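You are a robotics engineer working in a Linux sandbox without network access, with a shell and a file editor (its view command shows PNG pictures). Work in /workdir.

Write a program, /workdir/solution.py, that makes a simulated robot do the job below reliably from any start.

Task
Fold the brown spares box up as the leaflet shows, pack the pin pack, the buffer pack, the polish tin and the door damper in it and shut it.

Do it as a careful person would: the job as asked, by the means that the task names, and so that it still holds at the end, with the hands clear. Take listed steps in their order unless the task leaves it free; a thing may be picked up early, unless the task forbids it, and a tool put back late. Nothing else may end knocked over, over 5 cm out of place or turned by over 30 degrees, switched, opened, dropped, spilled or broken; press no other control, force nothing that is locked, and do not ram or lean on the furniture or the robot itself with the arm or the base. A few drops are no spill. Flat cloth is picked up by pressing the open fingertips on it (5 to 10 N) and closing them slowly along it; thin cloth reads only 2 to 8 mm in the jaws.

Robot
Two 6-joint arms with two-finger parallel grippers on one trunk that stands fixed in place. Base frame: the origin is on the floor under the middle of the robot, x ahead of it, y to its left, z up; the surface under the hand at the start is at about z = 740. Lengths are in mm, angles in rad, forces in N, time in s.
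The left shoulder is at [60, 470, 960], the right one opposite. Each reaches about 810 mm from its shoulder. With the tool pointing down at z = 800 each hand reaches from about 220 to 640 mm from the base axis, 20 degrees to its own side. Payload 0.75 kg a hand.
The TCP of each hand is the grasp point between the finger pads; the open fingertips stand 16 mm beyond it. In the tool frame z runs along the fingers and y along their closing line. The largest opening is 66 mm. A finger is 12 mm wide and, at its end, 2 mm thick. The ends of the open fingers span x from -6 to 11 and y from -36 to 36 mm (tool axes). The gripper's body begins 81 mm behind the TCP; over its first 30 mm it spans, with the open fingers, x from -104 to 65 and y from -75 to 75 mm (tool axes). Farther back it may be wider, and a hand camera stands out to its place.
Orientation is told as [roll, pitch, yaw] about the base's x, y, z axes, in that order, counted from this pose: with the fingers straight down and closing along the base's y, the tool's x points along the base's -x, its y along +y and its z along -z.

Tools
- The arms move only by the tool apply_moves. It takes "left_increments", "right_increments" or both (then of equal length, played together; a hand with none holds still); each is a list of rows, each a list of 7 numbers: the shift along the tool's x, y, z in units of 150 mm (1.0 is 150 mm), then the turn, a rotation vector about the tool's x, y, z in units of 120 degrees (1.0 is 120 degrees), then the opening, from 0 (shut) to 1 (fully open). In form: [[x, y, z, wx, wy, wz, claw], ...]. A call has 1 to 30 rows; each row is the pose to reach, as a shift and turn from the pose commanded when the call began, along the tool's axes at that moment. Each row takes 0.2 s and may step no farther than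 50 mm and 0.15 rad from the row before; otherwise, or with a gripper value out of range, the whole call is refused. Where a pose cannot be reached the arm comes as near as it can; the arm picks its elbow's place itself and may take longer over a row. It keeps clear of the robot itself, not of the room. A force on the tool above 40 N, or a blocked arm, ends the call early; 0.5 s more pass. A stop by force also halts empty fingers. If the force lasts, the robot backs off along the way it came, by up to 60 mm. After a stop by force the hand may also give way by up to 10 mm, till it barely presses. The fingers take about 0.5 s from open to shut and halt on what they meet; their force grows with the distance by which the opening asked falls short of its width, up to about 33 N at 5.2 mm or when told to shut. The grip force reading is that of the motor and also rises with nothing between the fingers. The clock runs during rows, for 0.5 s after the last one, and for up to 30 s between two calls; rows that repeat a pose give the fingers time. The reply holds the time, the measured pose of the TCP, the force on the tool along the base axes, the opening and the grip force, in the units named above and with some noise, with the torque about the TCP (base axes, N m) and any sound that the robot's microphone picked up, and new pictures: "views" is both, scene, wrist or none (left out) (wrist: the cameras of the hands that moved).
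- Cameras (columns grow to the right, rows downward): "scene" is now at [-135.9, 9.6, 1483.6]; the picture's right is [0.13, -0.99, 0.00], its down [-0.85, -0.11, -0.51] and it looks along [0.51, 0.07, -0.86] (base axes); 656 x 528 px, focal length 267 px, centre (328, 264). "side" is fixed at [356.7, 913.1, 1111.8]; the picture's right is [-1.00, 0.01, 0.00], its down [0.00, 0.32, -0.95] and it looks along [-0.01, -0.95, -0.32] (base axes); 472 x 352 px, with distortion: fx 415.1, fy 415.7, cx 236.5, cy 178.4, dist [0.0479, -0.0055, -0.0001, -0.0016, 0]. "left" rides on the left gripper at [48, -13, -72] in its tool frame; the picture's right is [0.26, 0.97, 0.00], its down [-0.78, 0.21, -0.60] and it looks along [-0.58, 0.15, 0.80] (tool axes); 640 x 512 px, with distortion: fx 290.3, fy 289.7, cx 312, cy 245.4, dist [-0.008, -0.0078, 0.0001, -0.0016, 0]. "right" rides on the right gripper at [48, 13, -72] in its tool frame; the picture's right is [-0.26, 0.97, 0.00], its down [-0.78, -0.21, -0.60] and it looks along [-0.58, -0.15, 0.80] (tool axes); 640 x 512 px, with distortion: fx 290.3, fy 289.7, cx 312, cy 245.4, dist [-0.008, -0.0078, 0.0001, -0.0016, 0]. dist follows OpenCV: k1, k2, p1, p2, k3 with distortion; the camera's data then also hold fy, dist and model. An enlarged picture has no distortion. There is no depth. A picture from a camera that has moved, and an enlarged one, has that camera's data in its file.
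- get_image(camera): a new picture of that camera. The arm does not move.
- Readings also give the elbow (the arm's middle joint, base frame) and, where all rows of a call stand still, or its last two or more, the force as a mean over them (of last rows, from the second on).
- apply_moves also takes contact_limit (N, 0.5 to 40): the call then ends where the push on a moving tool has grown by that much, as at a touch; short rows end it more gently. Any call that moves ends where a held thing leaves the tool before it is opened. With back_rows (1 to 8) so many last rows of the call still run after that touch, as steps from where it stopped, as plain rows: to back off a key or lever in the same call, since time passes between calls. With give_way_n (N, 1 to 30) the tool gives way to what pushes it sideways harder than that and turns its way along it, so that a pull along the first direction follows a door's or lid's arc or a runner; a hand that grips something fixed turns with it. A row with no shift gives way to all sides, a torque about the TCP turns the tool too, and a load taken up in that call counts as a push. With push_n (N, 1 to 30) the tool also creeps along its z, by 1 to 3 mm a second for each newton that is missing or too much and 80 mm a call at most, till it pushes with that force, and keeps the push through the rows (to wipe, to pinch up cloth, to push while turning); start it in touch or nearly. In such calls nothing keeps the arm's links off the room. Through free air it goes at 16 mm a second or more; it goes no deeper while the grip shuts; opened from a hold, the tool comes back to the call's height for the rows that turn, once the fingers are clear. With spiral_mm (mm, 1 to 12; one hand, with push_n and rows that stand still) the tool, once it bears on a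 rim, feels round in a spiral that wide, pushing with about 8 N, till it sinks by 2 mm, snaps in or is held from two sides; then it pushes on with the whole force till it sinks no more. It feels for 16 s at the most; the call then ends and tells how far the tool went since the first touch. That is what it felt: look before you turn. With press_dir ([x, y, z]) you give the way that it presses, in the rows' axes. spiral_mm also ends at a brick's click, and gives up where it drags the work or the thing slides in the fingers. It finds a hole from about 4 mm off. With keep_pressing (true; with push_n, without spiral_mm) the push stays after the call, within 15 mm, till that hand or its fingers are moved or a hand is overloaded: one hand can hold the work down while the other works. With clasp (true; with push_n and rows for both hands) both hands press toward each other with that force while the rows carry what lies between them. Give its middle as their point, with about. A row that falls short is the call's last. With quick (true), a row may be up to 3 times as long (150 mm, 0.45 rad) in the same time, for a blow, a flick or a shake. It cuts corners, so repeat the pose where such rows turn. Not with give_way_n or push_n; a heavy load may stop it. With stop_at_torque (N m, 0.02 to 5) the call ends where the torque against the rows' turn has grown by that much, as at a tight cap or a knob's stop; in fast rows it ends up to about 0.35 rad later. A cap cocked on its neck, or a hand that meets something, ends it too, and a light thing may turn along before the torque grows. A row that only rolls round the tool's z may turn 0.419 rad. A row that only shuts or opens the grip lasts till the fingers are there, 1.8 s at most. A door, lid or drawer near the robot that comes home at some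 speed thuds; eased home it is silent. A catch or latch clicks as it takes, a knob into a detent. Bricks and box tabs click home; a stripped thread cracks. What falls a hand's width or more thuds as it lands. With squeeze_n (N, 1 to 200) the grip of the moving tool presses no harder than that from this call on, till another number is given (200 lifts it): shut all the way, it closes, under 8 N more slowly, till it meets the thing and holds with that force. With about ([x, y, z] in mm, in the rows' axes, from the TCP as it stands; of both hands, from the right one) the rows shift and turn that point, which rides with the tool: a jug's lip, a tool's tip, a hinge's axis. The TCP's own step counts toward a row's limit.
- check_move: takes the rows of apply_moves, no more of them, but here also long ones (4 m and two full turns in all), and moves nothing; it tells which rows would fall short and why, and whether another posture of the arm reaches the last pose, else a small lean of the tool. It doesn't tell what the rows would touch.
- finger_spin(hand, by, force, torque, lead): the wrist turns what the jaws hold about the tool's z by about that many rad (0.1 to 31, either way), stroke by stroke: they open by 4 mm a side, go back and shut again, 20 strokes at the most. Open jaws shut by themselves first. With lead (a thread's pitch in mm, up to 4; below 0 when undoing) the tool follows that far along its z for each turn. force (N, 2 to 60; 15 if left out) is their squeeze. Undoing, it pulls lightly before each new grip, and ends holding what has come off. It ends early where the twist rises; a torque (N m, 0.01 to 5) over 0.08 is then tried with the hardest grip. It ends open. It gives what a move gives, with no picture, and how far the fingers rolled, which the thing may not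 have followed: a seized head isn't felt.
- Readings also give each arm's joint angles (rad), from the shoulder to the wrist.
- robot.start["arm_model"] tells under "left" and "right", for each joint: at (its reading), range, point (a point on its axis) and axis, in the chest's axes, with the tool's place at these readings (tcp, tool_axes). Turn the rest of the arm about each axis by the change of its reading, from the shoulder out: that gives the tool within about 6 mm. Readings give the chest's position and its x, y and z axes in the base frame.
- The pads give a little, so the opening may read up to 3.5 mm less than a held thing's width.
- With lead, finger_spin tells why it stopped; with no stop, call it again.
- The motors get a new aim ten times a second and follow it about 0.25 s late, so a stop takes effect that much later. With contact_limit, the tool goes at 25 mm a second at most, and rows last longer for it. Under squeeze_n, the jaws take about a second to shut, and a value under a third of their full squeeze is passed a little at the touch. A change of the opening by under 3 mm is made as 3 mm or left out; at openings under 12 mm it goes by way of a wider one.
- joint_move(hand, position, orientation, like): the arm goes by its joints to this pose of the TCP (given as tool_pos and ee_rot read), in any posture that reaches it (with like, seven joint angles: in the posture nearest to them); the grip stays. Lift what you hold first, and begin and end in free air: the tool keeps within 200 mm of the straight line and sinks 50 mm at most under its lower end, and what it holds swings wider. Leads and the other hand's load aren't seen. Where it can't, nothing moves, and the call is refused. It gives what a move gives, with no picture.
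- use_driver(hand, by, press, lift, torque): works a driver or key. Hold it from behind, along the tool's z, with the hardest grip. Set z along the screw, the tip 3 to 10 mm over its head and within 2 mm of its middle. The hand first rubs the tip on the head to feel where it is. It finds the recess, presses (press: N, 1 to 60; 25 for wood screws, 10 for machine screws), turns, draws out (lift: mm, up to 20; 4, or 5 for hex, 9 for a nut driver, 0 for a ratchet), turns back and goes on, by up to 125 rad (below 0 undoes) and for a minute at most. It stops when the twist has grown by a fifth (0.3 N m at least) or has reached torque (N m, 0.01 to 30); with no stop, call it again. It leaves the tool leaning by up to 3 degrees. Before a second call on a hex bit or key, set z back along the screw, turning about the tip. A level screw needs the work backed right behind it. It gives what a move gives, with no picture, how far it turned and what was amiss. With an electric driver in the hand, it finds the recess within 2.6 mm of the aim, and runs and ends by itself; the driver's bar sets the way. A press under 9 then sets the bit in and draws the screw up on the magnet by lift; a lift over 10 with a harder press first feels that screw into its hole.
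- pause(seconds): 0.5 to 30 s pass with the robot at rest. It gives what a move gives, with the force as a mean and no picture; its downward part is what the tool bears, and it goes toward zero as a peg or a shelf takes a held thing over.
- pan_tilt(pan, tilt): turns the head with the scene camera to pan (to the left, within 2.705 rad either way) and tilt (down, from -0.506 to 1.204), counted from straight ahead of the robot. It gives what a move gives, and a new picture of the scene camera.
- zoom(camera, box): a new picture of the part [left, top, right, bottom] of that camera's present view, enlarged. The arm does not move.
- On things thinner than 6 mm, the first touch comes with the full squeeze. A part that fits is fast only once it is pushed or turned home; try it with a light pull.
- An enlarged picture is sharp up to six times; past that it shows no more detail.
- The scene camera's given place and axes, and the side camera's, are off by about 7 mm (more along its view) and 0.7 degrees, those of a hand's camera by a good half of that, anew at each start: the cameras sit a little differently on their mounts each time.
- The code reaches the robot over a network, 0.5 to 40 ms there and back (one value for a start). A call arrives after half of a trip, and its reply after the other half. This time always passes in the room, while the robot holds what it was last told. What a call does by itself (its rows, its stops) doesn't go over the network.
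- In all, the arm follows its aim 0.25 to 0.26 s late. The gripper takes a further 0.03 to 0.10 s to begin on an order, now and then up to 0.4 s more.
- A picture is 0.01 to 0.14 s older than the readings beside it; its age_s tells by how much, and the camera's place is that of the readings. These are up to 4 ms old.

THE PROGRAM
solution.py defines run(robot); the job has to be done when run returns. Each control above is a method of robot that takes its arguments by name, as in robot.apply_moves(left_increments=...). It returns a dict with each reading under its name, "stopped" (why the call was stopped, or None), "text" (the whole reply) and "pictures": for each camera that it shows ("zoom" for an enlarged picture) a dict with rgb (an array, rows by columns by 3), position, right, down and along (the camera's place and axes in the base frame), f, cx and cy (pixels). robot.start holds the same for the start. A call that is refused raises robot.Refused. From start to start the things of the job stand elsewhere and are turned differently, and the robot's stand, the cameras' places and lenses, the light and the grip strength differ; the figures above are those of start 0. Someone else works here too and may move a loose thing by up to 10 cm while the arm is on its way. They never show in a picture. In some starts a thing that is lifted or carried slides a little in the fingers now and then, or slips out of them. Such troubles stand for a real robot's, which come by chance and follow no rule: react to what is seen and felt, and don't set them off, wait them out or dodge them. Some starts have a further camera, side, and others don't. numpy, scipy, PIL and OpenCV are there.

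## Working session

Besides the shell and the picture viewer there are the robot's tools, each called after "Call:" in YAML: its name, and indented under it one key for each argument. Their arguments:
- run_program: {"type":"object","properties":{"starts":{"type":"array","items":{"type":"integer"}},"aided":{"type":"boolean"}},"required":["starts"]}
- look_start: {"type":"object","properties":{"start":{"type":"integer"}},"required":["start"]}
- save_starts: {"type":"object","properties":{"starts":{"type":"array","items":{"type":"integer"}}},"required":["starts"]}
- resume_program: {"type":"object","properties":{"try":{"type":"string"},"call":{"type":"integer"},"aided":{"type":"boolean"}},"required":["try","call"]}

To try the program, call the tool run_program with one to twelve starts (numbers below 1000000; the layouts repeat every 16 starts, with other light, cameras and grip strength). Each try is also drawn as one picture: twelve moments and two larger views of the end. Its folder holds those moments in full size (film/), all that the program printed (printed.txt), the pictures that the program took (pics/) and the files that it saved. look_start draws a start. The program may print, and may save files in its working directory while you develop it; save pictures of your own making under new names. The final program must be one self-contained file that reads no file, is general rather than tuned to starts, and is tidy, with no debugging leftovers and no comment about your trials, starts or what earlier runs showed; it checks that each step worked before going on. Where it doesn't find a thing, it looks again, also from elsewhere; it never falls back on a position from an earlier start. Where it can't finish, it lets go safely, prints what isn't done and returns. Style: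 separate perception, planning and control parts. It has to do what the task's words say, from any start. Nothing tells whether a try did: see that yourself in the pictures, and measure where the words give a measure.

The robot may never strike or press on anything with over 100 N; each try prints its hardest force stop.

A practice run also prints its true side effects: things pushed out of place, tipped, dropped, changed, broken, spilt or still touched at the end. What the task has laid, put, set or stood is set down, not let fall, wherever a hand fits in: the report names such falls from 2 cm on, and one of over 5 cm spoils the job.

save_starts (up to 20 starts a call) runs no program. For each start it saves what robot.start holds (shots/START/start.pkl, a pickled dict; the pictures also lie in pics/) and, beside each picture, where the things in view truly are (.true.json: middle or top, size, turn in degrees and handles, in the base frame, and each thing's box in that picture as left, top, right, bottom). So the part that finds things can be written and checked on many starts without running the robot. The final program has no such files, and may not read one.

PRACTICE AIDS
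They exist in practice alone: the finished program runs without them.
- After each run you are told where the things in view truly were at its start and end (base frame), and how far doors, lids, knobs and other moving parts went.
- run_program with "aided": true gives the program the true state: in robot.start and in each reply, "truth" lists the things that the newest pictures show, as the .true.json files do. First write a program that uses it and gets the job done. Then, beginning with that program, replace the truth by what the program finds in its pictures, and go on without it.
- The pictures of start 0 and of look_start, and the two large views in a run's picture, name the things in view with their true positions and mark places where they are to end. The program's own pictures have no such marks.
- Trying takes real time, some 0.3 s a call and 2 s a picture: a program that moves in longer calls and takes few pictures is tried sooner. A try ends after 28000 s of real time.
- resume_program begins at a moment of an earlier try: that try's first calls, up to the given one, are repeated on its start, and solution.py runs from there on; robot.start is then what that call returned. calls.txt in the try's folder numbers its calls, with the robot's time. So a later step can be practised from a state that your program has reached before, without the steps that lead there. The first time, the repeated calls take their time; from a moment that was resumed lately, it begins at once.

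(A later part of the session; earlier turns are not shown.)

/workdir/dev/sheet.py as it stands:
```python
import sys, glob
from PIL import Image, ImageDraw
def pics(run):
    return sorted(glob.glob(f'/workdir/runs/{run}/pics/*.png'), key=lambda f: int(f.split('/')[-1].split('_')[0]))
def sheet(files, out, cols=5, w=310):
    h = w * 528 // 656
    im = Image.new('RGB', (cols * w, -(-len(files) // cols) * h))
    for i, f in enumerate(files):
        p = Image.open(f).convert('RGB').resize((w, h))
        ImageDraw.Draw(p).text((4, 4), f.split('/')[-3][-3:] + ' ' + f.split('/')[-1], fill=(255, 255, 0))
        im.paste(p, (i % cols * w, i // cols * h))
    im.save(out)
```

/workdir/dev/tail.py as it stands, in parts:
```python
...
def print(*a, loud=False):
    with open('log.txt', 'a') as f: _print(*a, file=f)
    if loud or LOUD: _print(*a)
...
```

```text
truly, at the start (base frame, mm): brown spares box middle [428.0, -180.0, 741.0], turned 144.0 degrees; pin pack middle [264.0, 53.0, 750.0], turned 93.0 degrees; brown spares box inside top [427.0, -182.0, 743.0], turned 144.0 degrees; buffer pack middle [455.0, 206.0, 749.0], turned -80.0 degrees; polish tin middle [558.0, 123.0, 749.0], turned 39.0 degrees; door damper middle [317.0, 166.0, 748.0], turned -116.0 degrees; brown spares box right side middle [330.0, -108.0, 741.0], turned to 0.0 degrees (shut 90.0, open 0.0); brown spares box right back ear middle [267.0, -195.0, 741.0], turned to 0.0 degrees (shut 90.0, open 0.0); brown spares box right front ear middle [393.0, -22.0, 741.0], turned to -0.0 degrees (shut 90.0, open 0.0); brown spares box back wall middle [365.0, -267.0, 741.0], turned to -0.0 degrees (shut 90.0, open 0.0); brown spares box front wall middle [492.0, -94.0, 741.0], turned to -0.0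 degrees (shut 90.0, open 0.0); brown spares box wall top middle [509.0, -70.0, 741.0], turned to -0.0 degrees (shut 90.0, open 0.0); brown spares box right lid wing middle [213.0, -286.0, 741.0], turned to 0.0 degrees (shut 90.0, open 0.0); brown spares box inner wall middle [525.0, -48.0, 741.0], turned to -0.0 degrees (shut 90.0, open 0.0); brown spares box lid middle [305.0, -350.0, 741.0], turned to 0.0 degrees (shut 90.0, open 0.0); brown spares box left side middle [527.0, -252.0, 741.0], turned to 0.0 degrees (shut 90.0, open 0.0)
truly, at the end (base frame, mm): brown spares box middle [374.0, 54.0, 741.0], turned 179.0 degrees; pin pack middle [412.0, 71.0, 753.0], turned 90.0 degrees; brown spares box inside top [374.0, 53.0, 743.0], turned 179.0 degrees; buffer pack middle [337.0, 77.0, 752.0], turned -92.0 degrees; polish tin middle [413.0, 13.0, 752.0], turned -36.0 degrees; door damper middle [354.0, 17.0, 751.0], turned -3.0 degrees; brown spares box wall top middle [375.0, 133.0, 793.0], turned to 84.2 degrees (shut 90.0, open 0.0); brown spares box right front ear middle [308.0, 133.0, 767.0], turned to 89.6 degrees (shut 90.0, open 0.0); brown spares box front wall middle [375.0, 136.0, 767.0], turned to 89.5 degrees (shut 90.0, open 0.0); brown spares box inner wall middle [375.0, 129.0, 768.0], turned to 94.9 degrees (shut 90.0, open 0.0); brown spares box lid flap middle [375.0, 125.0, 765.0], turned to 85.3 degrees (shut 90.0, open 0.0); brown spares box left front ear middle [442.0, 132.0, 767.0], turned to 89.6 degrees (shut 90.0, open 0.0)
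truly, parts that move: brown spares box right side turns from 90 (shut) to 0 (open) degrees: 0 at the start, 0 to 156.2 on the way, 89.9 at the end; brown spares box right back ear turns from 90 (shut) to 0 (open) degrees: 0 at the start, -63.2 to 155.5 on the way, 89.5 at the end; brown spares box right front ear turns from 90 (shut) to 0 (open) degrees: -0 at the start, -63.2 to 146.8 on the way, 89.6 at the end; brown spares box back wall turns from 90 (shut) to 0 (open) degrees: -0 at the start, -0.7 to 90.5 on the way, 87.7 at the end; brown spares box front wall turns from 90 (shut) to 0 (open) degrees: -0 at the start, -0 to 90.6 on the way, 89.5 at the end; brown spares box wall top turns from 90 (shut) to 0 (open) degrees: -0 at the start, -0.1 to 97.7 on the way, 84.2 at the end; brown spares box right lid wing turns from 90 (shut) to 0 (open) degrees: 0 at the start, 0 to 171.4 on the way, 100.7 at the end; brown spares box inner wall turns from 90 (shut) to 0 (open) degrees: -0 at the start, -1.5 to 109.4 on the way, 94.9 at the end
The box is folded, packed and shut.

start 290: the program ran to its end; ended at 1154 s after 661 calls; force stops 0; side effects: none; picture: runs/130_start290/film.png
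truly, at the start (base frame, mm): brown spares box middle [350.0, -142.0, 741.0], turned 154.0 degrees; pin pack middle [330.0, 299.0, 750.0], turned -95.0 degrees; brown spares box inside top [349.0, -143.0, 743.0], turned 154.0 degrees; buffer pack middle [385.0, 211.0, 749.0], turned 172.0 degrees; polish tin middle [567.0, 201.0, 749.0], turned -142.0 degrees; door damper middle [501.0, 110.0, 748.0], turned -82.0 degrees; brown spares box right front ear middle [288.0, 9.0, 741.0], turned to -0.0 degrees (shut 90.0, open 0.0); brown spares box right side middle [240.0, -88.0, 741.0], turned to 0.0 degrees (shut 90.0, open 0.0); brown spares box front wall middle [397.0, -45.0, 741.0], turned to -0.0 degrees (shut 90.0, open 0.0); brown spares box wall top middle [410.0, -20.0, 741.0], turned to -0.0 degrees (shut 90.0, open 0.0); brown spares box inner wall middle [422.0, 6.0, 741.0], turned to -0.0 degrees (shut 90.0, open 0.0); brown spares box right back ear middle [193.0, -184.0, 741.0], turned to 0.0 degrees (shut 90.0, open 0.0); brown spares box back wall middle [302.0, -238.0, 741.0], turned to -0.0 degrees (shut 90.0, open 0.0); brown spares box left front ear middle [507.0, -99.0, 741.0], turned to -0.0 degrees (shut 90.0, open 0.0); brown spares box left side middle [459.0, -196.0, 741.0], turned to 0.0 degrees (shut 90.0, open 0.0); brown spares box right lid wing middle [155.0, -283.0, 741.0], turned to 0.0 degrees (shut 90.0, open 0.0)
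truly, at the end (base frame, mm): brown spares box middle [385.0, 49.0, 741.0], turned -180.0 degrees; pin pack middle [422.0, 69.0, 753.0], turned -89.0 degrees; brown spares box inside top [385.0, 47.0, 743.0], turned -180.0 degrees; buffer pack middle [348.0, 73.0, 752.0], turned 90.0 degrees; polish tin middle [422.0, 1.0, 752.0], turned 157.0 degrees; door damper middle [359.0, 11.0, 751.0], turned 1.0 degrees; brown spares box wall top middle [385.0, 127.0, 793.0], turned to 81.5 degrees (shut 90.0, open 0.0); brown spares box right front ear middle [318.0, 127.0, 767.0], turned to 89.6 degrees (shut 90.0, open 0.0); brown spares box front wall middle [385.0, 131.0, 767.0], turned to 89.5 degrees (shut 90.0, open 0.0); brown spares box inner wall middle [385.0, 123.0, 768.0], turned to 97.6 degrees (shut 90.0, open 0.0); brown spares box lid flap middle [385.0, 119.0, 766.0], turned to 85.7 degrees (shut 90.0, open 0.0); brown spares box left front ear middle [452.0, 127.0, 767.0], turned to 89.6 degrees (shut 90.0, open 0.0)
truly, parts that move: brown spares box right front ear turns from 90 (shut) to 0 (open) degrees: -0 at the start, -63.2 to 148.3 on the way, 89.6 at the end; brown spares box right side turns from 90 (shut) to 0 (open) degrees: 0 at the start, 0 to 156.2 on the way, 89.9 at the end; brown spares box front wall turns from 90 (shut) to 0 (open) degrees: -0 at the start, -0 to 90.5 on the way, 89.5 at the end; brown spares box wall top turns from 90 (shut) to 0 (open) degrees: -0 at the start, -0.1 to 97.6 on the way, 81.5 at the end; brown spares box inner wall turns from 90 (shut) to 0 (open) degrees: -0 at the start, -1.5 to 109.5 on the way, 97.6 at the end; brown spares box right back ear turns from 90 (shut) to 0 (open) degrees: 0 at the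 start, -63.2 to 157.4 on the way, 89.6 at the end; brown spares box back wall turns from 90 (shut) to 0 (open) degrees: -0 at the start, -0.2 to 90.5 on the way, 87.7 at the end; brown spares box left front ear turns from 90 (shut) to 0 (open) degrees: -0 at the start, -65.8 to 147 on the way, 89.6 at the end
The box is folded, packed and shut.

start 291: the program ran to its end; ended at 1119 s after 692 calls; force stops 0; side effects: none; picture: runs/130_start291/film.png
truly, at the start (base frame, mm): brown spares box middle [438.0, -248.0, 741.0], turned 162.0 degrees; pin pack middle [305.0, 23.0, 750.0], turned 34.0 degrees; brown spares box inside top [437.0, -249.0, 743.0], turned 162.0 degrees; buffer pack middle [573.0, 131.0, 749.0], turned -164.0 degrees; polish tin middle [444.0, 21.0, 749.0], turned 174.0 degrees; door damper middle [626.0, -145.0, 748.0], turned -61.0 degrees; brown spares box right side middle [322.0, -209.0, 741.0], turned to 0.0 degrees (shut 90.0, open 0.0); brown spares box right front ear middle [356.0, -107.0, 741.0], turned to -0.0 degrees (shut 90.0, open 0.0); brown spares box front wall middle [472.0, -146.0, 741.0], turned to -0.0 degrees (shut 90.0, open 0.0); brown spares box wall top middle [481.0, -119.0, 741.0], turned to -0.0 degrees (shut 90.0, open 0.0); brown spares box right back ear middle [289.0, -311.0, 741.0], turned to 0.0 degrees (shut 90.0, open 0.0); brown spares box back wall middle [404.0, -350.0, 741.0], turned to -0.0 degrees (shut 90.0, open 0.0); brown spares box inner wall middle [490.0, -92.0, 741.0], turned to -0.0 degrees (shut 90.0, open 0.0); brown spares box left side middle [554.0, -286.0, 741.0], turned to 0.0 degrees (shut 90.0, open 0.0); brown spares box left front ear middle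 [588.0, -184.0, 741.0], turned to -0.0 degrees (shut 90.0, open 0.0); brown spares box right lid wing middle [265.0, -414.0, 741.0], turned to 0.0 degrees (shut 90.0, open 0.0)
truly, at the end (base frame, mm): brown spares box middle [370.0, 40.0, 741.0], turned -180.0 degrees; pin pack middle [405.0, 64.0, 753.0], turned 90.0 degrees; brown spares box inside top [370.0, 38.0, 743.0], turned -180.0 degrees; buffer pack middle [334.0, 66.0, 752.0], turned -91.0 degrees; polish tin middle [406.0, -1.0, 752.0], turned 98.0 degrees; door damper middle [669.0, -64.0, 748.0], turned -83.0 degrees; brown spares box lid flap middle [370.0, -214.0, 885.0], turned to 1.4 degrees (shut 90.0, open 0.0); brown spares box lid middle [370.0, -142.0, 819.0], turned to 11.9 degrees (shut 90.0, open 0.0); brown spares box right lid wing middle [258.0, -145.0, 821.0], turned to 0.1 degrees (shut 90.0, open 0.0); brown spares box left lid wing middle [482.0, -144.0, 821.0], turned to 0.1 degrees (shut 90.0, open 0.0); brown spares box wall top middle [369.0, 118.0, 793.0], turned to 84.0 degrees (shut 90.0, open 0.0); brown spares box front wall middle [369.0, 122.0, 767.0], turned to 89.5 degrees (shut 90.0, open 0.0); brown spares box right front ear middle [302.0, 118.0, 767.0], turned to 89.6 degrees (shut 90.0, open 0.0); brown spares box inner wall middle [369.0, 115.0, 768.0], turned to 95.2 degrees (shut 90.0, open 0.0); brown spares box left front ear middle [436.0, 119.0, 767.0], turned to 89.6 degrees (shut 90.0, open 0.0)
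truly, parts that move: brown spares box right side turns from 90 (shut) to 0 (open) degrees: 0 at the start, 0 to 155.1 on the way, 90 at the end; brown spares box right front ear turns from 90 (shut) to 0 (open) degrees: -0 at the start, -59.7 to 147.9 on the way, 89.6 at the end; brown spares box front wall turns from 90 (shut) to 0 (open) degrees: -0 at the start, -0 to 90.5 on the way, 89.5 at the end; brown spares box wall top turns from 90 (shut) to 0 (open) degrees: -0 at the start, -0.1 to 98.1 on the way, 84 at the end; brown spares box right back ear turns from 90 (shut) to 0 (open) degrees: 0 at the start, -59.6 to 159.3 on the way, 92.3 at the end; brown spares box back wall turns from 90 (shut) to 0 (open) degrees: -0 at the start, -0 to 82.5 on the way, 30.3 at the end; brown spares box inner wall turns from 90 (shut) to 0 (open) degrees: -0 at the start, -1.5 to 109.6 on the way, 95.2 at the end; brown spares box left side turns from 90 (shut) to 0 (open) degrees: 0 at the start, 0 to 157.3 on the way, 90 at the end
Stopped: the door damper is out of reach. Not done: pack the things, fold the flap and the wings in, shut the lid.

start 292: the program ran to its end; ended at 1166 s after 680 calls; force stops 0; side effects: none; picture: runs/130_start292/film.png
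truly, at the start (base frame, mm): brown spares box middle [395.0, -44.0, 741.0], turned 160.0 degrees; pin pack middle [475.0, 360.0, 750.0], turned 58.0 degrees; brown spares box inside top [394.0, -46.0, 743.0], turned 160.0 degrees; buffer pack middle [547.0, 159.0, 749.0], turned 21.0 degrees; polish tin middle [581.0, 347.0, 749.0], turned -162.0 degrees; door damper middle [348.0, 187.0, 748.0], turned -25.0 degrees; brown spares box right side middle [280.0, -2.0, 741.0], turned to 0.0 degrees (shut 90.0, open 0.0); brown spares box right back ear middle [243.0, -102.0, 741.0], turned to 0.0 degrees (shut 90.0, open 0.0); brown spares box right front ear middle [317.0, 99.0, 741.0], turned to -0.0 degrees (shut 90.0, open 0.0); brown spares box inner wall middle [451.0, 110.0, 741.0], turned to -0.0 degrees (shut 90.0, open 0.0); brown spares box back wall middle [357.0, -145.0, 741.0], turned to -0.0 degrees (shut 90.0, open 0.0); brown spares box front wall middle [432.0, 56.0, 741.0], turned to -0.0 degrees (shut 90.0, open 0.0); brown spares box wall top middle [442.0, 83.0, 741.0], turned to -0.0 degrees (shut 90.0, open 0.0); brown spares box right lid wing middle [216.0, -205.0, 741.0], turned to 0.0 degrees (shut 90.0, open 0.0); brown spares box lid middle [322.0, -241.0, 741.0], turned to -0.0 degrees (shut 90.0, open 0.0); brown spares box left side middle [509.0, -87.0, 741.0], turned to 0.0 degrees (shut 90.0, open 0.0)
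truly, at the end (base frame, mm): brown spares box middle [383.0, 44.0, 741.0], turned 179.0 degrees; pin pack middle [420.0, 65.0, 753.0], turned 90.0 degrees; brown spares box inside top [383.0, 42.0, 743.0], turned 179.0 degrees; buffer pack middle [347.0, 68.0, 752.0], turned 90.0 degrees; polish tin middle [420.0, 1.0, 752.0], turned 123.0 degrees; door damper middle [357.0, 9.0, 751.0], turned -1.0 degrees; brown spares box wall top middle [384.0, 123.0, 793.0], turned to 82.2 degrees (shut 90.0, open 0.0); brown spares box front wall middle [384.0, 126.0, 767.0], turned to 89.5 degrees (shut 90.0, open 0.0); brown spares box right front ear middle [317.0, 124.0, 767.0], turned to 89.6 degrees (shut 90.0, open 0.0); brown spares box inner wall middle [384.0, 119.0, 768.0], turned to 96.9 degrees (shut 90.0, open 0.0); brown spares box lid flap middle [384.0, 114.0, 767.0], turned to 85.7 degrees (shut 90.0, open 0.0); brown spares box left front ear middle [451.0, 122.0, 767.0], turned to 89.6 degrees (shut 90.0, open 0.0)
truly, parts that move: brown spares box right side turns from 90 (shut) to 0 (open) degrees: 0 at the start, 0 to 157.9 on the way, 90.2 at the end; brown spares box right back ear turns from 90 (shut) to 0 (open) degrees: 0 at the start, -68.7 to 156.5 on the way, 89.5 at the end; brown spares box right front ear turns from 90 (shut) to 0 (open) degrees: -0 at the start, -68.8 to 147.8 on the way, 89.6 at the end; brown spares box inner wall turns from 90 (shut) to 0 (open) degrees: -0 at the start, -1 to 108.3 on the way, 96.9 at the end; brown spares box back wall turns from 90 (shut) to 0 (open) degrees: -0 at the start, -0.2 to 90.5 on the way, 87.7 at the end; brown spares box front wall turns from 90 (shut) to 0 (open) degrees: -0 at the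 start, -0 to 90.5 on the way, 89.5 at the end; brown spares box wall top turns from 90 (shut) to 0 (open) degrees: -0 at the start, -0.1 to 97.6 on the way, 82.2 at the end; brown spares box right lid wing turns from 90 (shut) to 0 (open) degrees: 0 at the start, 0 to 172 on the way, 101.7 at the end
The box is folded, packed and shut.

start 293: the program ran to its end; ended at 982 s after 565 calls; force stops 1, the hardest at 40 N; side effects: none; picture: runs/130_start293/film.png
truly, at the start (base frame, mm): brown spares box middle [416.0, -169.0, 741.0], turned -162.0 degrees; pin pack middle [567.0, 215.0, 750.0], turned -64.0 degrees; brown spares box inside top [416.0, -171.0, 743.0], turned -162.0 degrees; buffer pack middle [430.0, 109.0, 749.0], turned -111.0 degrees; polish tin middle [561.0, 129.0, 749.0], turned -4.0 degrees; door damper middle [598.0, 32.0, 748.0], turned -105.0 degrees; brown spares box right side middle [299.0, -206.0, 741.0], turned to 0.0 degrees (shut 90.0, open 0.0); brown spares box back wall middle [448.0, -271.0, 741.0], turned to -0.0 degrees (shut 90.0, open 0.0); brown spares box front wall middle [383.0, -67.0, 741.0], turned to -0.0 degrees (shut 90.0, open 0.0); brown spares box right back ear middle [332.0, -308.0, 741.0], turned to 0.0 degrees (shut 90.0, open 0.0); brown spares box right front ear middle [267.0, -104.0, 741.0], turned to -0.0 degrees (shut 90.0, open 0.0); brown spares box wall top middle [374.0, -39.0, 741.0], turned to -0.0 degrees (shut 90.0, open 0.0); brown spares box left side middle [532.0, -132.0, 741.0], turned to 0.0 degrees (shut 90.0, open 0.0); brown spares box inner wall middle [366.0, -12.0, 741.0], turned to -0.0 degrees (shut 90.0, open 0.0); brown spares box left back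 ear middle [564.0, -234.0, 741.0], turned to 0.0 degrees (shut 90.0, open 0.0); brown spares box left front ear middle [499.0, -30.0, 741.0], turned to -0.0 degrees (shut 90.0, open 0.0)
truly, at the end (base frame, mm): brown spares box middle [397.0, -80.0, 742.0], turned 179.0 degrees; pin pack middle [567.0, 215.0, 750.0], turned -64.0 degrees; brown spares box inside top [396.0, -82.0, 743.0], turned 179.0 degrees; buffer pack middle [432.0, 213.0, 749.0], turned -34.0 degrees; polish tin middle [561.0, 129.0, 749.0], turned -4.0 degrees; door damper middle [598.0, 32.0, 748.0], turned -105.0 degrees; brown spares box lid flap middle [394.0, -387.0, 742.0], turned to 0.1 degrees (shut 90.0, open 0.0); brown spares box right lid wing middle [283.0, -291.0, 742.0], turned to 0.1 degrees (shut 90.0, open 0.0); brown spares box lid middle [395.0, -289.0, 741.0], turned to 0.0 degrees (shut 90.0, open 0.0); brown spares box left lid wing middle [506.0, -293.0, 742.0], turned to 0.1 degrees (shut 90.0, open 0.0); brown spares box right back ear middle [328.0, -157.0, 767.0], turned to 91.0 degrees (shut 90.0, open 0.0); brown spares box back wall middle [396.0, -187.0, 742.0], turned to -0.0 degrees (shut 90.0, open 0.0); brown spares box left back ear middle [464.0, -158.0, 767.0], turned to 91.0 degrees (shut 90.0, open 0.0)
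truly, parts that move: brown spares box right side turns from 90 (shut) to 0 (open) degrees: 0 at the start, 0 to 158.3 on the way, 89.9 at the end; brown spares box back wall turns from 90 (shut) to 0 (open) degrees: -0 at the start, -0.4 to 4.9 on the way, -0 at the end; brown spares box front wall turns from 90 (shut) to 0 (open) degrees: -0 at the start, -0 to 90.7 on the way, 89.6 at the end; brown spares box right back ear turns from 90 (shut) to 0 (open) degrees: 0 at the start, -70.2 to 157.2 on the way, 91 at the end; brown spares box right front ear turns from 90 (shut) to 0 (open) degrees: -0 at the start, -70.2 to 150.1 on the way, 89.6 at the end; brown spares box wall top turns from 90 (shut) to 0 (open) degrees: -0 at the start, -0.1 to 97.4 on the way, 76.7 at the end; brown spares box left side turns from 90 (shut) to 0 (open) degrees: 0 at the start, 0 to 157.3 on the way, 89.8 at the end; brown spares box inner wall turns from 90 (shut) to 0 (open) degrees: -0 at the start, -1.5 to 128.6 on the way, 102.3 at the end
Stopped: stopped in row 6 (right hand): the force on the tool passed its limit at 40 N (the readings are from after the stop); the commanded pose is now the measured one. Not done: roll the front wall in, fold the back wall up, pack the things, fold the flap and the wings in, shut the lid.

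start 294: the program ran to its end; ended at 1146 s after 685 calls; force stops 0; side effects: none; picture: runs/130_start294/film.png
truly, at the start (base frame, mm): brown spares box middle [442.0, -177.0, 741.0], turned -175.0 degrees; pin pack middle [330.0, 127.0, 750.0], turned -34.0 degrees; brown spares box inside top [442.0, -179.0, 743.0], turned -175.0 degrees; buffer pack middle [370.0, 229.0, 749.0], turned -3.0 degrees; polish tin middle [556.0, 228.0, 749.0], turned -139.0 degrees; door damper middle [444.0, 97.0, 748.0], turned -21.0 degrees; brown spares box right front ear middle [311.0, -80.0, 741.0], turned to -0.0 degrees (shut 90.0, open 0.0); brown spares box right side middle [320.0, -188.0, 741.0], turned to 0.0 degrees (shut 90.0, open 0.0); brown spares box inner wall middle [428.0, -13.0, 741.0], turned to -0.0 degrees (shut 90.0, open 0.0); brown spares box front wall middle [433.0, -70.0, 741.0], turned to -0.0 degrees (shut 90.0, open 0.0); brown spares box wall top middle [431.0, -42.0, 741.0], turned to -0.0 degrees (shut 90.0, open 0.0); brown spares box right back ear middle [330.0, -294.0, 741.0], turned to 0.0 degrees (shut 90.0, open 0.0); brown spares box left front ear middle [555.0, -60.0, 741.0], turned to -0.0 degrees (shut 90.0, open 0.0); brown spares box back wall middle [451.0, -284.0, 741.0], turned to -0.0 degrees (shut 90.0, open 0.0); brown spares box left side middle [564.0, -167.0, 741.0], turned to 0.0 degrees (shut 90.0, open 0.0)
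truly, at the end (base frame, mm): brown spares box middle [382.0, 48.0, 741.0], turned -179.0 degrees; pin pack middle [420.0, 70.0, 753.0], turned -89.0 degrees; brown spares box inside top [382.0, 46.0, 743.0], turned -179.0 degrees; buffer pack middle [347.0, 69.0, 752.0], turned 91.0 degrees; polish tin middle [420.0, 8.0, 752.0], turned 162.0 degrees; door damper middle [360.0, 10.0, 751.0], turned 1.0 degrees; brown spares box wall top middle [381.0, 126.0, 793.0], turned to 83.9 degrees (shut 90.0, open 0.0); brown spares box front wall middle [381.0, 130.0, 767.0], turned to 89.4 degrees (shut 90.0, open 0.0); brown spares box right front ear middle [257.0, 135.0, 767.0], turned to -68.0 degrees (shut 90.0, open 0.0); brown spares box inner wall middle [381.0, 122.0, 768.0], turned to 95.3 degrees (shut 90.0, open 0.0); brown spares box lid flap middle [381.0, 118.0, 767.0], turned to 85.9 degrees (shut 90.0, open 0.0); brown spares box left front ear middle [448.0, 127.0, 767.0], turned to 89.6 degrees (shut 90.0, open 0.0)
truly, parts that move: brown spares box right front ear turns from 90 (shut) to 0 (open) degrees: -0 at the start, -68.1 to -0 on the way, -68 at the end; brown spares box right side turns from 90 (shut) to 0 (open) degrees: 0 at the start, 0 to 157.7 on the way, 84.6 at the end; brown spares box inner wall turns from 90 (shut) to 0 (open) degrees: -0 at the start, -1.6 to 107.6 on the way, 95.3 at the end; brown spares box front wall turns from 90 (shut) to 0 (open) degrees: -0 at the start, -0 to 90.6 on the way, 89.4 at the end; brown spares box wall top turns from 90 (shut) to 0 (open) degrees: -0 at the start, -0.1 to 98.5 on the way, 83.9 at the end; brown spares box right back ear turns from 90 (shut) to 0 (open) degrees: 0 at the start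, -68 to 155.1 on the way, 90 at the end; brown spares box left front ear turns from 90 (shut) to 0 (open) degrees: -0 at the start, -70.1 to 148.4 on the way, 89.6 at the end; brown spares box back wall turns from 90 (shut) to 0 (open) degrees: -0 at the start, -0.6 to 90.6 on the way, 87.7 at the end
The box is folded, packed and shut.

start 295: the program ran to its end; ended at 1198 s after 696 calls; force stops 0; side effects: none; picture: runs/130_start295/film.png
truly, at the start (base frame, mm): brown spares box middle [332.0, -94.0, 741.0], turned 155.0 degrees; pin pack middle [526.0, 213.0, 750.0], turned -97.0 degrees; brown spares box inside top [331.0, -95.0, 743.0], turned 155.0 degrees; buffer pack middle [553.0, 88.0, 749.0], turned 89.0 degrees; polish tin middle [321.0, 257.0, 749.0], turned 172.0 degrees; door damper middle [534.0, 323.0, 748.0], turned -114.0 degrees; brown spares box front wall middle [377.0, 4.0, 741.0], turned to -0.0 degrees (shut 90.0, open 0.0); brown spares box wall top middle [389.0, 30.0, 741.0], turned to -0.0 degrees (shut 90.0, open 0.0); brown spares box inner wall middle [401.0, 56.0, 741.0], turned to -0.0 degrees (shut 90.0, open 0.0); brown spares box right side middle [221.0, -42.0, 741.0], turned to 0.0 degrees (shut 90.0, open 0.0); brown spares box right front ear middle [266.0, 55.0, 741.0], turned to -0.0 degrees (shut 90.0, open 0.0); brown spares box left side middle [443.0, -145.0, 741.0], turned to 0.0 degrees (shut 90.0, open 0.0); brown spares box left front ear middle [488.0, -47.0, 741.0], turned to -0.0 degrees (shut 90.0, open 0.0); brown spares box back wall middle [287.0, -191.0, 741.0], turned to -0.0 degrees (shut 90.0, open 0.0); brown spares box left back ear middle [398.0, -242.0,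 741.0], turned to 0.0 degrees (shut 90.0, open 0.0); brown spares box lid middle [244.0, -284.0, 741.0], turned to 0.0 degrees (shut 90.0, open 0.0)
truly, at the end (base frame, mm): brown spares box middle [381.0, 49.0, 741.0], turned 180.0 degrees; pin pack middle [419.0, 66.0, 753.0], turned -90.0 degrees; brown spares box inside top [381.0, 47.0, 743.0], turned 180.0 degrees; buffer pack middle [344.0, 72.0, 752.0], turned -90.0 degrees; polish tin middle [420.0, 3.0, 752.0], turned 126.0 degrees; door damper middle [342.0, 10.0, 751.0], turned -180.0 degrees; brown spares box wall top middle [381.0, 127.0, 793.0], turned to 82.0 degrees (shut 90.0, open 0.0); brown spares box right front ear middle [314.0, 127.0, 767.0], turned to 89.6 degrees (shut 90.0, open 0.0); brown spares box front wall middle [381.0, 130.0, 767.0], turned to 89.5 degrees (shut 90.0, open 0.0); brown spares box inner wall middle [381.0, 123.0, 768.0], turned to 97.1 degrees (shut 90.0, open 0.0); brown spares box lid flap middle [381.0, 119.0, 766.0], turned to 85.5 degrees (shut 90.0, open 0.0); brown spares box left front ear middle [448.0, 127.0, 767.0], turned to 89.6 degrees (shut 90.0, open 0.0)
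truly, parts that move: brown spares box front wall turns from 90 (shut) to 0 (open) degrees: -0 at the start, -0 to 90.5 on the way, 89.5 at the end; brown spares box wall top turns from 90 (shut) to 0 (open) degrees: -0 at the start, -0.1 to 97.6 on the way, 82 at the end; brown spares box inner wall turns from 90 (shut) to 0 (open) degrees: -0 at the start, -1.6 to 110.3 on the way, 97.1 at the end; brown spares box right side turns from 90 (shut) to 0 (open) degrees: 0 at the start, 0 to 158.3 on the way, 90 at the end; brown spares box right front ear turns from 90 (shut) to 0 (open) degrees: -0 at the start, -70 to 147.3 on the way, 89.6 at the end; brown spares box left side turns from 90 (shut) to 0 (open) degrees: 0 at the start, 0 to 158.2 on the way, 90 at the end; brown spares box left front ear turns from 90 (shut) to 0 (open) degrees: -0 at the start, -69.5 to 144.3 on the way, 89.6 at the end; brown spares box back wall turns from 90 (shut) to 0 (open) degrees: -0 at the start, -0.1 to 90.6 on the way, 87.7 at the end
The box is folded, packed and shut.

start 296: the program ran to its end; ended at 1415 s after 869 calls; force stops 0; side effects: none; picture: runs/130_start296/film.png
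truly, at the start (base frame, mm): brown spares box middle [430.0, -203.0, 741.0], turned -177.0 degrees; pin pack middle [457.0, 81.0, 750.0], turned 163.0 degrees; brown spares box inside top [430.0, -205.0, 743.0], turned -177.0 degrees; buffer pack middle [469.0, 182.0, 749.0], turned -78.0 degrees; polish tin middle [637.0, -112.0, 749.0], turned 63.0 degrees; door damper middle [536.0, 138.0, 748.0], turned 78.0 degrees; brown spares box right side middle [308.0, -210.0, 741.0], turned to 0.0 degrees (shut 90.0, open 0.0); brown spares box front wall middle [424.0, -96.0, 741.0], turned to -0.0 degrees (shut 90.0, open 0.0); brown spares box right front ear middle [302.0, -102.0, 741.0], turned to -0.0 degrees (shut 90.0, open 0.0); brown spares box wall top middle [423.0, -67.0, 741.0], turned to -0.0 degrees (shut 90.0, open 0.0); brown spares box back wall middle [436.0, -310.0, 741.0], turned to -0.0 degrees (shut 90.0, open 0.0); brown spares box right back ear middle [314.0, -316.0, 741.0], turned to 0.0 degrees (shut 90.0, open 0.0); brown spares box inner wall middle [421.0, -39.0, 741.0], turned to -0.0 degrees (shut 90.0, open 0.0); brown spares box left side middle [552.0, -196.0, 741.0], turned to 0.0 degrees (shut 90.0, open 0.0); brown spares box left front ear middle [546.0, -89.0, 741.0], turned to -0.0 degrees (shut 90.0, open 0.0); brown spares box left back ear middle [558.0, -303.0, 741.0], turned to 0.0 degrees (shut 90.0, open 0.0)
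truly, at the end (base frame, mm): brown spares box middle [386.0, 51.0, 741.0], turned 180.0 degrees; pin pack middle [422.0, 73.0, 753.0], turned 89.0 degrees; brown spares box inside top [386.0, 50.0, 743.0], turned 180.0 degrees; buffer pack middle [349.0, 73.0, 752.0], turned -89.0 degrees; polish tin middle [422.0, 14.0, 752.0], turned 125.0 degrees; door damper middle [345.0, 14.0, 751.0], turned 180.0 degrees; brown spares box wall top middle [386.0, 130.0, 793.0], turned to 81.9 degrees (shut 90.0, open 0.0); brown spares box right front ear middle [319.0, 130.0, 767.0], turned to 89.6 degrees (shut 90.0, open 0.0); brown spares box front wall middle [386.0, 133.0, 767.0], turned to 89.5 degrees (shut 90.0, open 0.0); brown spares box inner wall middle [386.0, 126.0, 768.0], turned to 97.2 degrees (shut 90.0, open 0.0); brown spares box lid flap middle [386.0, 122.0, 767.0], turned to 85.8 degrees (shut 90.0, open 0.0); brown spares box left front ear middle [453.0, 130.0, 767.0], turned to 89.6 degrees (shut 90.0, open 0.0)
truly, parts that move: brown spares box right side turns from 90 (shut) to 0 (open) degrees: 0 at the start, 0 to 155.7 on the way, 90.2 at the end; brown spares box front wall turns from 90 (shut) to 0 (open) degrees: -0 at the start, -0 to 90.6 on the way, 89.5 at the end; brown spares box right front ear turns from 90 (shut) to 0 (open) degrees: -0 at the start, -61.7 to 150.4 on the way, 89.6 at the end; brown spares box wall top turns from 90 (shut) to 0 (open) degrees: -0 at the start, -0.1 to 98 on the way, 81.9 at the end; brown spares box back wall turns from 90 (shut) to 0 (open) degrees: -0 at the start, -0.5 to 90.5 on the way, 87.7 at the end; brown spares box right back ear turns from 90 (shut) to 0 (open) degrees: 0 at the start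, -61.7 to 154.9 on the way, 89.5 at the end; brown spares box inner wall turns from 90 (shut) to 0 (open) degrees: -0 at the start, -1.5 to 109.9 on the way, 97.2 at the end; brown spares box left side turns from 90 (shut) to 0 (open) degrees: 0 at the start, 0 to 148.5 on the way, 89.9 at the end
The box is folded, packed and shut.

start 297: the program ran to its end; ended at 1247 s after 757 calls; force stops 0; side effects: none; picture: runs/130_start297/film.png
truly, at the start (base frame, mm): brown spares box middle [332.0, -210.0, 741.0], turned 175.0 degrees; pin pack middle [388.0, 84.0, 750.0], turned 62.0 degrees; brown spares box inside top [332.0, -212.0, 743.0], turned 175.0 degrees; buffer pack middle [498.0, 112.0, 749.0], turned -82.0 degrees; polish tin middle [290.0, 58.0, 749.0], turned 53.0 degrees; door damper middle [589.0, 139.0, 748.0], turned -64.0 degrees; brown spares box left side middle [454.0, -220.0, 741.0], turned to 0.0 degrees (shut 90.0, open 0.0); brown spares box front wall middle [341.0, -103.0, 741.0], turned to -0.0 degrees (shut 90.0, open 0.0); brown spares box left front ear middle [462.0, -113.0, 741.0], turned to -0.0 degrees (shut 90.0, open 0.0); brown spares box wall top middle [343.0, -75.0, 741.0], turned to -0.0 degrees (shut 90.0, open 0.0); brown spares box back wall middle [323.0, -317.0, 741.0], turned to -0.0 degrees (shut 90.0, open 0.0); brown spares box left back ear middle [445.0, -327.0, 741.0], turned to 0.0 degrees (shut 90.0, open 0.0); brown spares box inner wall middle [345.0, -46.0, 741.0], turned to -0.0 degrees (shut 90.0, open 0.0); brown spares box right side middle [210.0, -200.0, 741.0], turned to 0.0 degrees (shut 90.0, open 0.0); brown spares box right front ear middle [219.0, -93.0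, 741.0], turned to -0.0 degrees (shut 90.0, open 0.0); brown spares box right back ear middle [202.0, -307.0, 741.0], turned to 0.0 degrees (shut 90.0, open 0.0)
truly, at the end (base frame, mm): brown spares box middle [387.0, 54.0, 741.0], turned -179.0 degrees; pin pack middle [424.0, 75.0, 753.0], turned 91.0 degrees; brown spares box inside top [387.0, 52.0, 743.0], turned -179.0 degrees; buffer pack middle [351.0, 73.0, 752.0], turned -90.0 degrees; polish tin middle [426.0, 12.0, 752.0], turned 20.0 degrees; door damper middle [362.0, 15.0, 751.0], turned 0.0 degrees; brown spares box wall top middle [386.0, 133.0, 793.0], turned to 83.0 degrees (shut 90.0, open 0.0); brown spares box right front ear middle [319.0, 132.0, 767.0], turned to 89.6 degrees (shut 90.0, open 0.0); brown spares box front wall middle [386.0, 136.0, 767.0], turned to 89.5 degrees (shut 90.0, open 0.0); brown spares box inner wall middle [386.0, 129.0, 768.0], turned to 96.2 degrees (shut 90.0, open 0.0); brown spares box lid flap middle [386.0, 124.0, 765.0], turned to 85.1 degrees (shut 90.0, open 0.0); brown spares box left front ear middle [454.0, 133.0, 767.0], turned to 89.6 degrees (shut 90.0, open 0.0)
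truly, parts that move: brown spares box left side turns from 90 (shut) to 0 (open) degrees: 0 at the start, 0 to 151.1 on the way, 89.9 at the end; brown spares box front wall turns from 90 (shut) to 0 (open) degrees: -0 at the start, -0 to 90.5 on the way, 89.5 at the end; brown spares box left front ear turns from 90 (shut) to 0 (open) degrees: -0 at the start, -45.3 to 147.1 on the way, 89.6 at the end; brown spares box wall top turns from 90 (shut) to 0 (open) degrees: -0 at the start, -0.1 to 98.1 on the way, 83 at the end; brown spares box back wall turns from 90 (shut) to 0 (open) degrees: -0 at the start, -0.5 to 90.5 on the way, 87.7 at the end; brown spares box left back ear turns from 90 (shut) to 0 (open) degrees: 0 at the start, -45.3 to 155.4 on the way, 89.5 at the end; brown spares box inner wall turns from 90 (shut) to 0 (open) degrees: -0 at the start, -1.5 to 109.4 on the way, 96.2 at the end; brown spares box right side turns from 90 (shut) to 0 (open) degrees: 0 at the start, 0 to 157.3 on the way, 90 at the end
The box is folded, packed and shut.
```

```bash
cd /workdir
sed -n 428,484p src/e_job.py; sed -n 215,230p src/a_model.py; grep -n "def follow" -A40 src/b_sight.py; grep -n "def fit_box" -A62 src/b_sight.py | head -90
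```

```text
        hands.rise(arm)

    def fold_sides(self):
        """The sides must stand upright by themselves, or their ears stand too high for the front wall."""
        for side in ("far", "near"):
            self.persist(lambda: self.angle(side + " side") > 85.5, lambda: self.fold_side(side),
                         {side + " side": 120}, {side + " front ear": 20}, {side + " back ear": 20}, tries=5)

    def fold_side(self, side):
        box, s = self.bring(side + " side"), SIGN[side]
        point = box.at(-38 * s, -18, CARD / 2)
        toward = -Y if side == "near" else level(point - self.left.shoulder)
        self.press(self.left, point, stance(self.left, [point, point + Z * 70], toward, 38), 18)
        top = (149 if side == "near" else 145) + 6 * (self.angle(side + " side") > 70)
        self.crease(side + " side", Section(box.at(96.5 * s, 0), box.U * s, X), 51, top, 6)

    def fold_ears(self):
        for side, (end, least) in product(("near", "far"), (("back", 82), ("front", 58))):
            name = f"{side} {end} ear"
            self.persist(lambda: self.angle(name) > least, lambda: self.fold_ear(side, end), {name: 125})

    def ear_aims(self, arm, side):
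        """Aims at this hand's end of a side wall: d of the inner finger from the wall, e along the wall."""
        box = self.box
        corner = box.at(96.5 * SIGN[side], -78.2 * arm.side)
        inward, along = -box.U * SIGN[side], box.V * arm.side

        def axes(tilt):
            return frame(along * tan(tilt) - Z, -inward * np.sign(inward @ X) * arm.side)

        tilt = least_tilt(arm, [corner + inward * 15 + along * e + Z * z for e, z in ((40, 30), (30, 100))], axes, 22)
        return tilt, lambda d, e, w, z=30: Aim(corner + inward * (d - w / 2) + along * e + Z * z, axes(tilt), w)

    def fold_ear(self, side, end):
        """One hand grips the side wall; the other sweeps the ear round and pinches it towards the wall."""
        hands = self.hands
        self.bring(side + " ears")
        arm, holder = hands.both if end == "front" else hands.both[::-1]
        (_, at), (tilt, grip) = self.ear_aims(arm, side), self.ear_aims(holder, side)
        e = 22 + 24 * tan(tilt + 20) if end == "front" else 30
        angle = self.angle(f"{side} {end} ear")
        outside = polar(59, min(angle, 0))[1] - 20
        self.travel({arm: at(outside, -34, 4, 100), holder: grip(17, e, 44, 100)})
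        self.sight.confirm(self.box)
        hands.move({holder: [grip(17, e, 44, 27)]})
        hands.settle(holder)
        if hands.grip(holder, FULL_GRIP, grip(0, e, 0, 27)) < 0.8:
            raise Trouble("the fingers missed the side wall")
        hands.move({arm: [at(outside, -34, 4)]})
        hands.settle(arm, within=2)
        hands.move({arm: [at(-20, -34, 4), at(10, -36, 30), at(27, -22, 50), at(33, 0, 54), at(31, 28, 44)]}, step=6)
        d = (26 if end == "front" else 18) - 6 * (angle > 35)
        hands.move({arm: [at(d + 3, 30, d + 6), at(d, 30, d + 2)]}, step=3, rest=3)
        hands.wait(4)
        hands.move({arm: [at(28, 28, 36), at(30, 27, 42, 100)]}, step=10)
        hands.move({holder: [grip(12, e, 24, 27), grip(12, e - 6, 24, 100)]})

            for z in (-CARD / 2, CARD / 2):
                share = (z - start[2]) / (rays[:, 2] + 1e-9)
                inside = ((start[:2] + rays[:, :2] * share[:, None]) @ inward.T >= bounds - 0.01).all(1)
                nearest = np.where(inside & (share > 0), np.minimum(nearest, share), nearest)
        return nearest


FLAT = Box(ZERO, np.eye(3))
# Creasing a side wall hard may bend its ears backward, down to this angle.
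LEAST = {name: -60 if name.endswith(" ear") else 0 for name in PANELS}
# The hinges that go on giving way under the lid's weight.
SAGGING = ("back wall", "lid")
# The hinges that are fixed once the tabs are in their slots.
LOCKED = {"front wall": 90, "wall top": 85, "inner wall": 95, "near side": 89, "far side": 89,
          "near front ear": 90, "far front ear": 90}

428:    def follow(self, box, *changed):
429-        """The box as it is now; changed gives sets of hinges that may have moved, with their greatest angles."""
430-        changed = [hinges for hinges in changed if all(map(box.moves, hinges))]
431-        for _ in range(3):
432-            picture = self.close_up(box.folded({name: 0 for hinges in changed for name in hinges}))
433-            seen = align(picture, box, ON_TABLE, (24, 16, 10, 6, 4, 3))[0]
434-            for hinges in changed:
435-                seen = read_hinges(picture, seen, hinges)
436-            bent = [name for name in PANELS
437-                    if abs(seen.angles[name]) > 4 and any(name in group for group in (SAGGING, *changed))]
438-            seen, fitting, share = align(picture, seen, ON_TABLE, (8, 5, 4, 3), bent)
439-            if fitting > 60 and share > 0.55:
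440-                return seen
441-            box = self.search(box)
442-        raise Trouble("the box is not to be seen")
443-
444-    def confirm(self, box, hinges=(), within=8):
445-        """Makes sure that the box has not been moved while the hands were on their way; tells its exact place."""
446-        seen, fitting, share = align(self.close_up(box), box, ON_TABLE, (12, 8, 5, 3), hinges)
447-        if share < 0.4 or (fitting > 40 and norm(seen.p - box.p) + 2 * abs(wrap(seen.yaw - box.yaw)) > within):
448-            raise Trouble("the box has moved")
449-        return seen if fitting > 40 else box
```

```bash
cd /workdir && PYTHONPATH=dev python3 - <<'EOF'
from sheet import *
fs = pics('130_start294'); n = lambda f: int(f.split('/')[-1].split('_')[0])
print([n(f) for f in fs if 130 < n(f) < 400])
sel = [f for f in fs if 190 < n(f) < 345]
sheet(sel[:20], 'pics/e294.png', cols=5, w=300)
EOF
```

```text
[141, 142, 143, 144, 147, 188, 189, 191, 204, 205, 207, 244, 245, 247, 266, 267, 270, 282, 283, 285, 295, 296, 298, 316, 317, 319, 340, 341, 343, 377, 378, 381]
```

View /workdir/pics/e294.png

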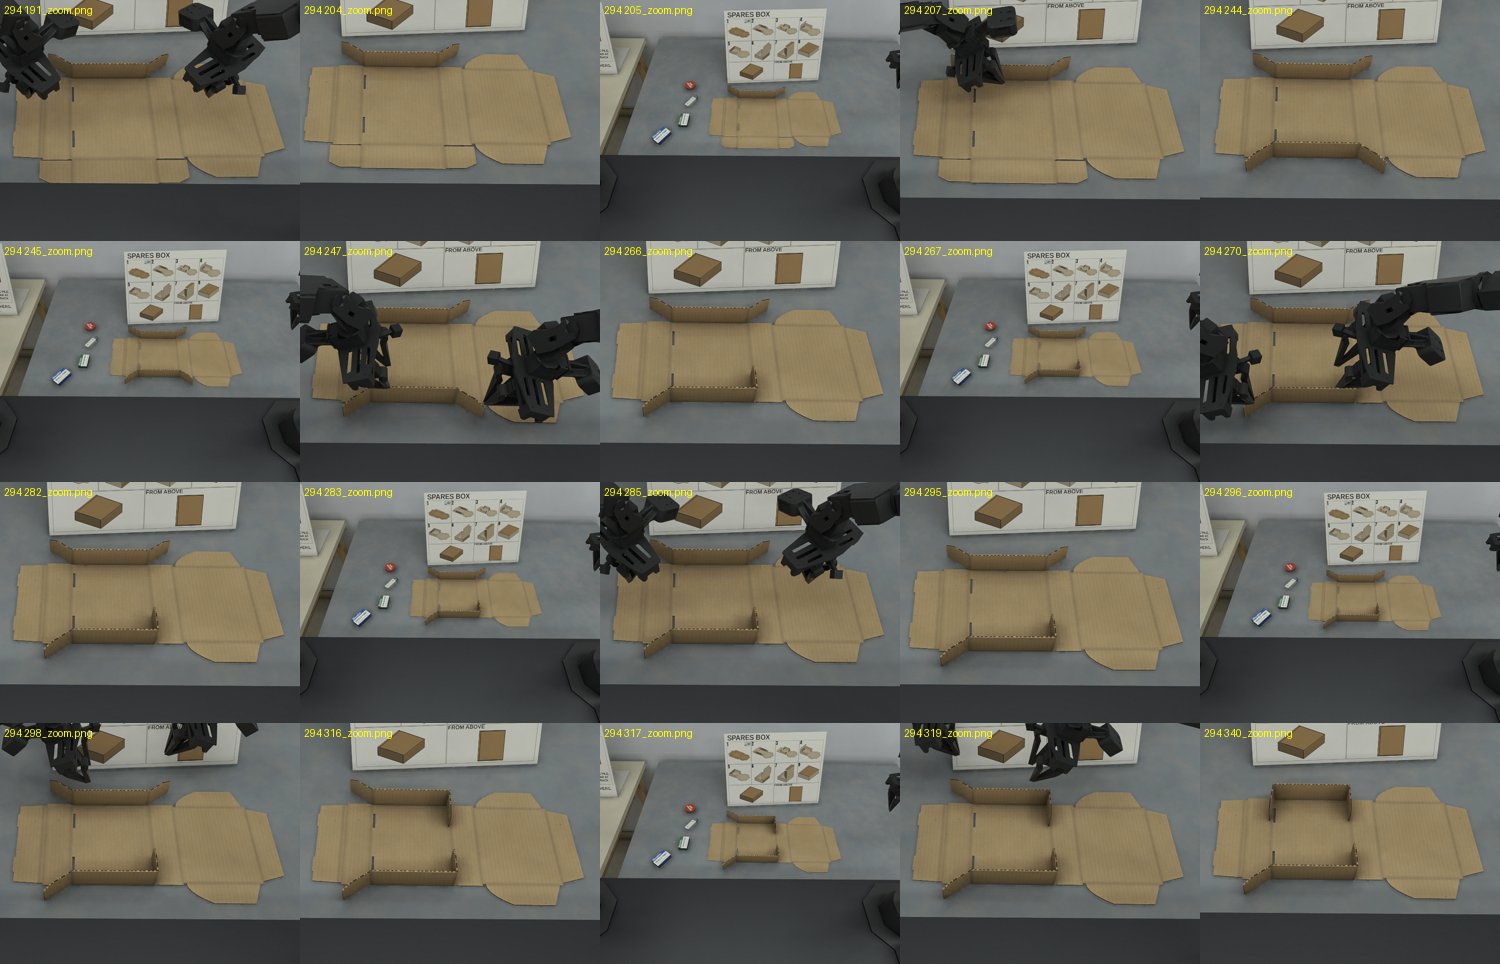

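```bash
cd /workdir && grep -n "^def \|^class \|    def " src/b_sight.py | tr '\n' ';' | cut -c1-2200; echo; awk '/^def read_hinges/,/^def [a-z_]*\(.*[^:]$|^class /' src/b_sight.py | sed -n 1,34p; awk '/^def edge_score/,/^$/' src/b_sight.py; awk '/^def shows_card/,/^$/' src/b_sight.py; awk '/^def cardness/,/^$/' src/b_sight.py; sed -n 208,226p runs/130_start294/calls.txt | tr '\n' ';'; ls dev
```

```text
5:class Picture:;8:    def __init__(self, data, place=None, tint=1):;17:    def robot(self):;25:    def colours(self):;29:    def brown(self):;34:    def slope(self):;38:    def project(self, points):;47:    def cast(self, points, height):;53:    def sample(layer, pixels):;58:    def normals(self, points, directions):;65:def excess(one, other):;69:class Grid:;72:    def __init__(self, centre, half_x, half_y, size):;78:    def view(self, picture, layer):;81:    def index(self, points):;85:    def cover(self, shapes):;92:    def distance(self, cells):;96:    def match(self, evidence, patterns):;111:def table_tint(pictures):;121:def outline(picture, box):;132:def find_outline(picture, box, reach):;151:def align(picture, box, freedom, reaches, hinges=()):;157:        def across(change):;172:def edge_score(picture, box, names, unexplained):;181:def read_hinges(picture, box, greatest):;192:def shows_card(picture, points):;198:def search_box(picture, box, yaws):;210:def camera_place(picture, box, guess, reaches):;219:def calibrate(views, blank):;221:    def unpack(x):;224:    def misfit(x):;249:class Room:;252:    def __init__(self, picture, blank):;269:    def depth(self, y):;274:def thing_evidence(picture, grid, colour, others):;286:    def close_to(mask):;299:def thing_pattern(picture, thing, size):;310:def best_match(picture, room, kind, centre, reach, others=()):;326:def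 find_things(picture, room, least_white=0.7):;336:def find_again(picture, room, thing, others):;344:def fit_flat(pictures, room, kind, near, others):;352:def fit_tumbled(pictures, box, kind, near, others):;361:    def posed(x):;364:    def misfit(x):;373:class Sight:;378:    def __init__(self, hands):;383:    def balance(self, camera, pictures):;389:    def turn_head(self, pan, tilt):;394:    def register(self, blank, seen):;401:    def zoom(self, points):;408:    def table(self):;411:    def close_up(self, box, names=PANELS, margin=25):;415:    def snapshot(self, arm, tint=1):;418:    def from_hand(self, arm):;423:    def search(self, box):;428:    def follow(self, box, *changed):;444:    def confirm(self, box, hinges=(), within=8):;

def read_hinges(picture, box, greatest):
    """The model with a hinge, or a hinge and the next one, at the angles that the picture shows."""
    moving, unexplained = carried_by(next(iter(greatest))), np.ones(picture.brown.shape, np.float32)
    for x, y in picture.project(box.edges([name for name in PANELS if name not in moving])[0]):
        cv2.circle(unexplained, (int(x), int(y)), 4, 0, -1)
    ranges = [np.arange(LEAST[name], most + 1, 1.5 * (len(greatest) - i))
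              for i, (name, most) in enumerate(greatest.items())]
    models = (box.folded(dict(zip(greatest, angles))) for angles in product(*ranges))
    return max(models, key=lambda model: edge_score(picture, model, moving, unexplained))


def shows_card(picture, points):
    """Whether there is card at most of these points, as far as they are in view."""
    brown = picture.sample(picture.brown, picture.project(points)[:, None])
    return np.sum(brown > 0.11) > np.sum(brown < 0.11)


def search_box(picture, box, yaws):
    """The place at which the model's shape best covers what is brown."""
    around = Grid(vec(*box.p[:2], TABLE), 400, 400, PLAN.size)
    patterns = {}
    for yaw in yaws:
        model = box.placed(*box.p[:2], yaw)
        cover = around.cover([picture.cast(model.corners(name), TABLE) for name in PANELS])
        patterns[yaw] = 2.0 * cover - (around.distance(cover) < 25)
    _, p, yaw = PLAN.match(np.nan_to_num(np.clip((PLAN.view(picture, picture.brown) - 0.15) * 12, -1, 1)), patterns)
    return box.placed(*p[:2], yaw)


def camera_place(picture, box, guess, reaches):
    """Where the camera must be for the flat blank, which it sees near the guess, to lie as given; or None."""
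    seen, fitting, share = align(picture, guess, IN_SPACE, reaches)
    if fitting < 70 or share < 0.7:
        return None
def edge_score(picture, box, names, unexplained):
    """How well the visible edges of these panels meet those edges in the picture that are yet to be explained."""
    points, directions = box.edges(names)
    pixels, normals = picture.normals(points, directions)
    slopes = np.abs(np.sum(picture.sample(picture.slope, pixels[:, None])[:, 0] * normals, 1))
    scores = (np.minimum(slopes, 0.09) - 0.025) * picture.sample(unexplained, pixels[:, None])[:, 0]
    return np.nansum(scores[box.first_hit(picture.p, points) > 0.997])

def shows_card(picture, points):
    """Whether there is card at most of these points, as far as they are in view."""
    brown = picture.sample(picture.brown, picture.project(points)[:, None])
    return np.sum(brown > 0.11) > np.sum(brown < 0.11)

208 331.7 s apply_moves;209 331.7 s zoom;210 332.2 s zoom;211 337.0 s apply_moves;212 337.0 s zoom;213 338.4 s apply_moves;214 339.1 s apply_moves;215 339.9 s apply_moves;216 340.6 s apply_moves;217 341.4 s apply_moves;218 342.9 s apply_moves;219 343.9 s pause;220 345.3 s apply_moves;221 346.0 s apply_moves;222 346.8 s apply_moves;223 352.2 s apply_moves;224 353.9 s apply_moves;225 358.4 s pause;226 361.1 s apply_moves;__pycache__
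aid.py
an1.py
an2.py
an3.py
an4.py
an5.py
an6.py
an7.py
build.sh
check_tint.py
colours.py
core.py
ctl.py
dry.py
exp_pinch.sh
fake.py
hold.py
hold2.py
hook_261.py
hook_card.py
hook_draw.py
hook_edge.py
hook_force.py
hook_ladder.py
hook_lift.py
hook_lock.py
hook_re.py
hook_roll.py
kin.py
ld.py
lib.py
model.py
mont.py
one.sh
ops.py
p.sh
rd250.py
reach261.py
reachmap.py
rect.py
rect2.py
sheet.py
sub.py
tail.py
tf.py
tint.py
tint2.py
tt.py
vis.py
```

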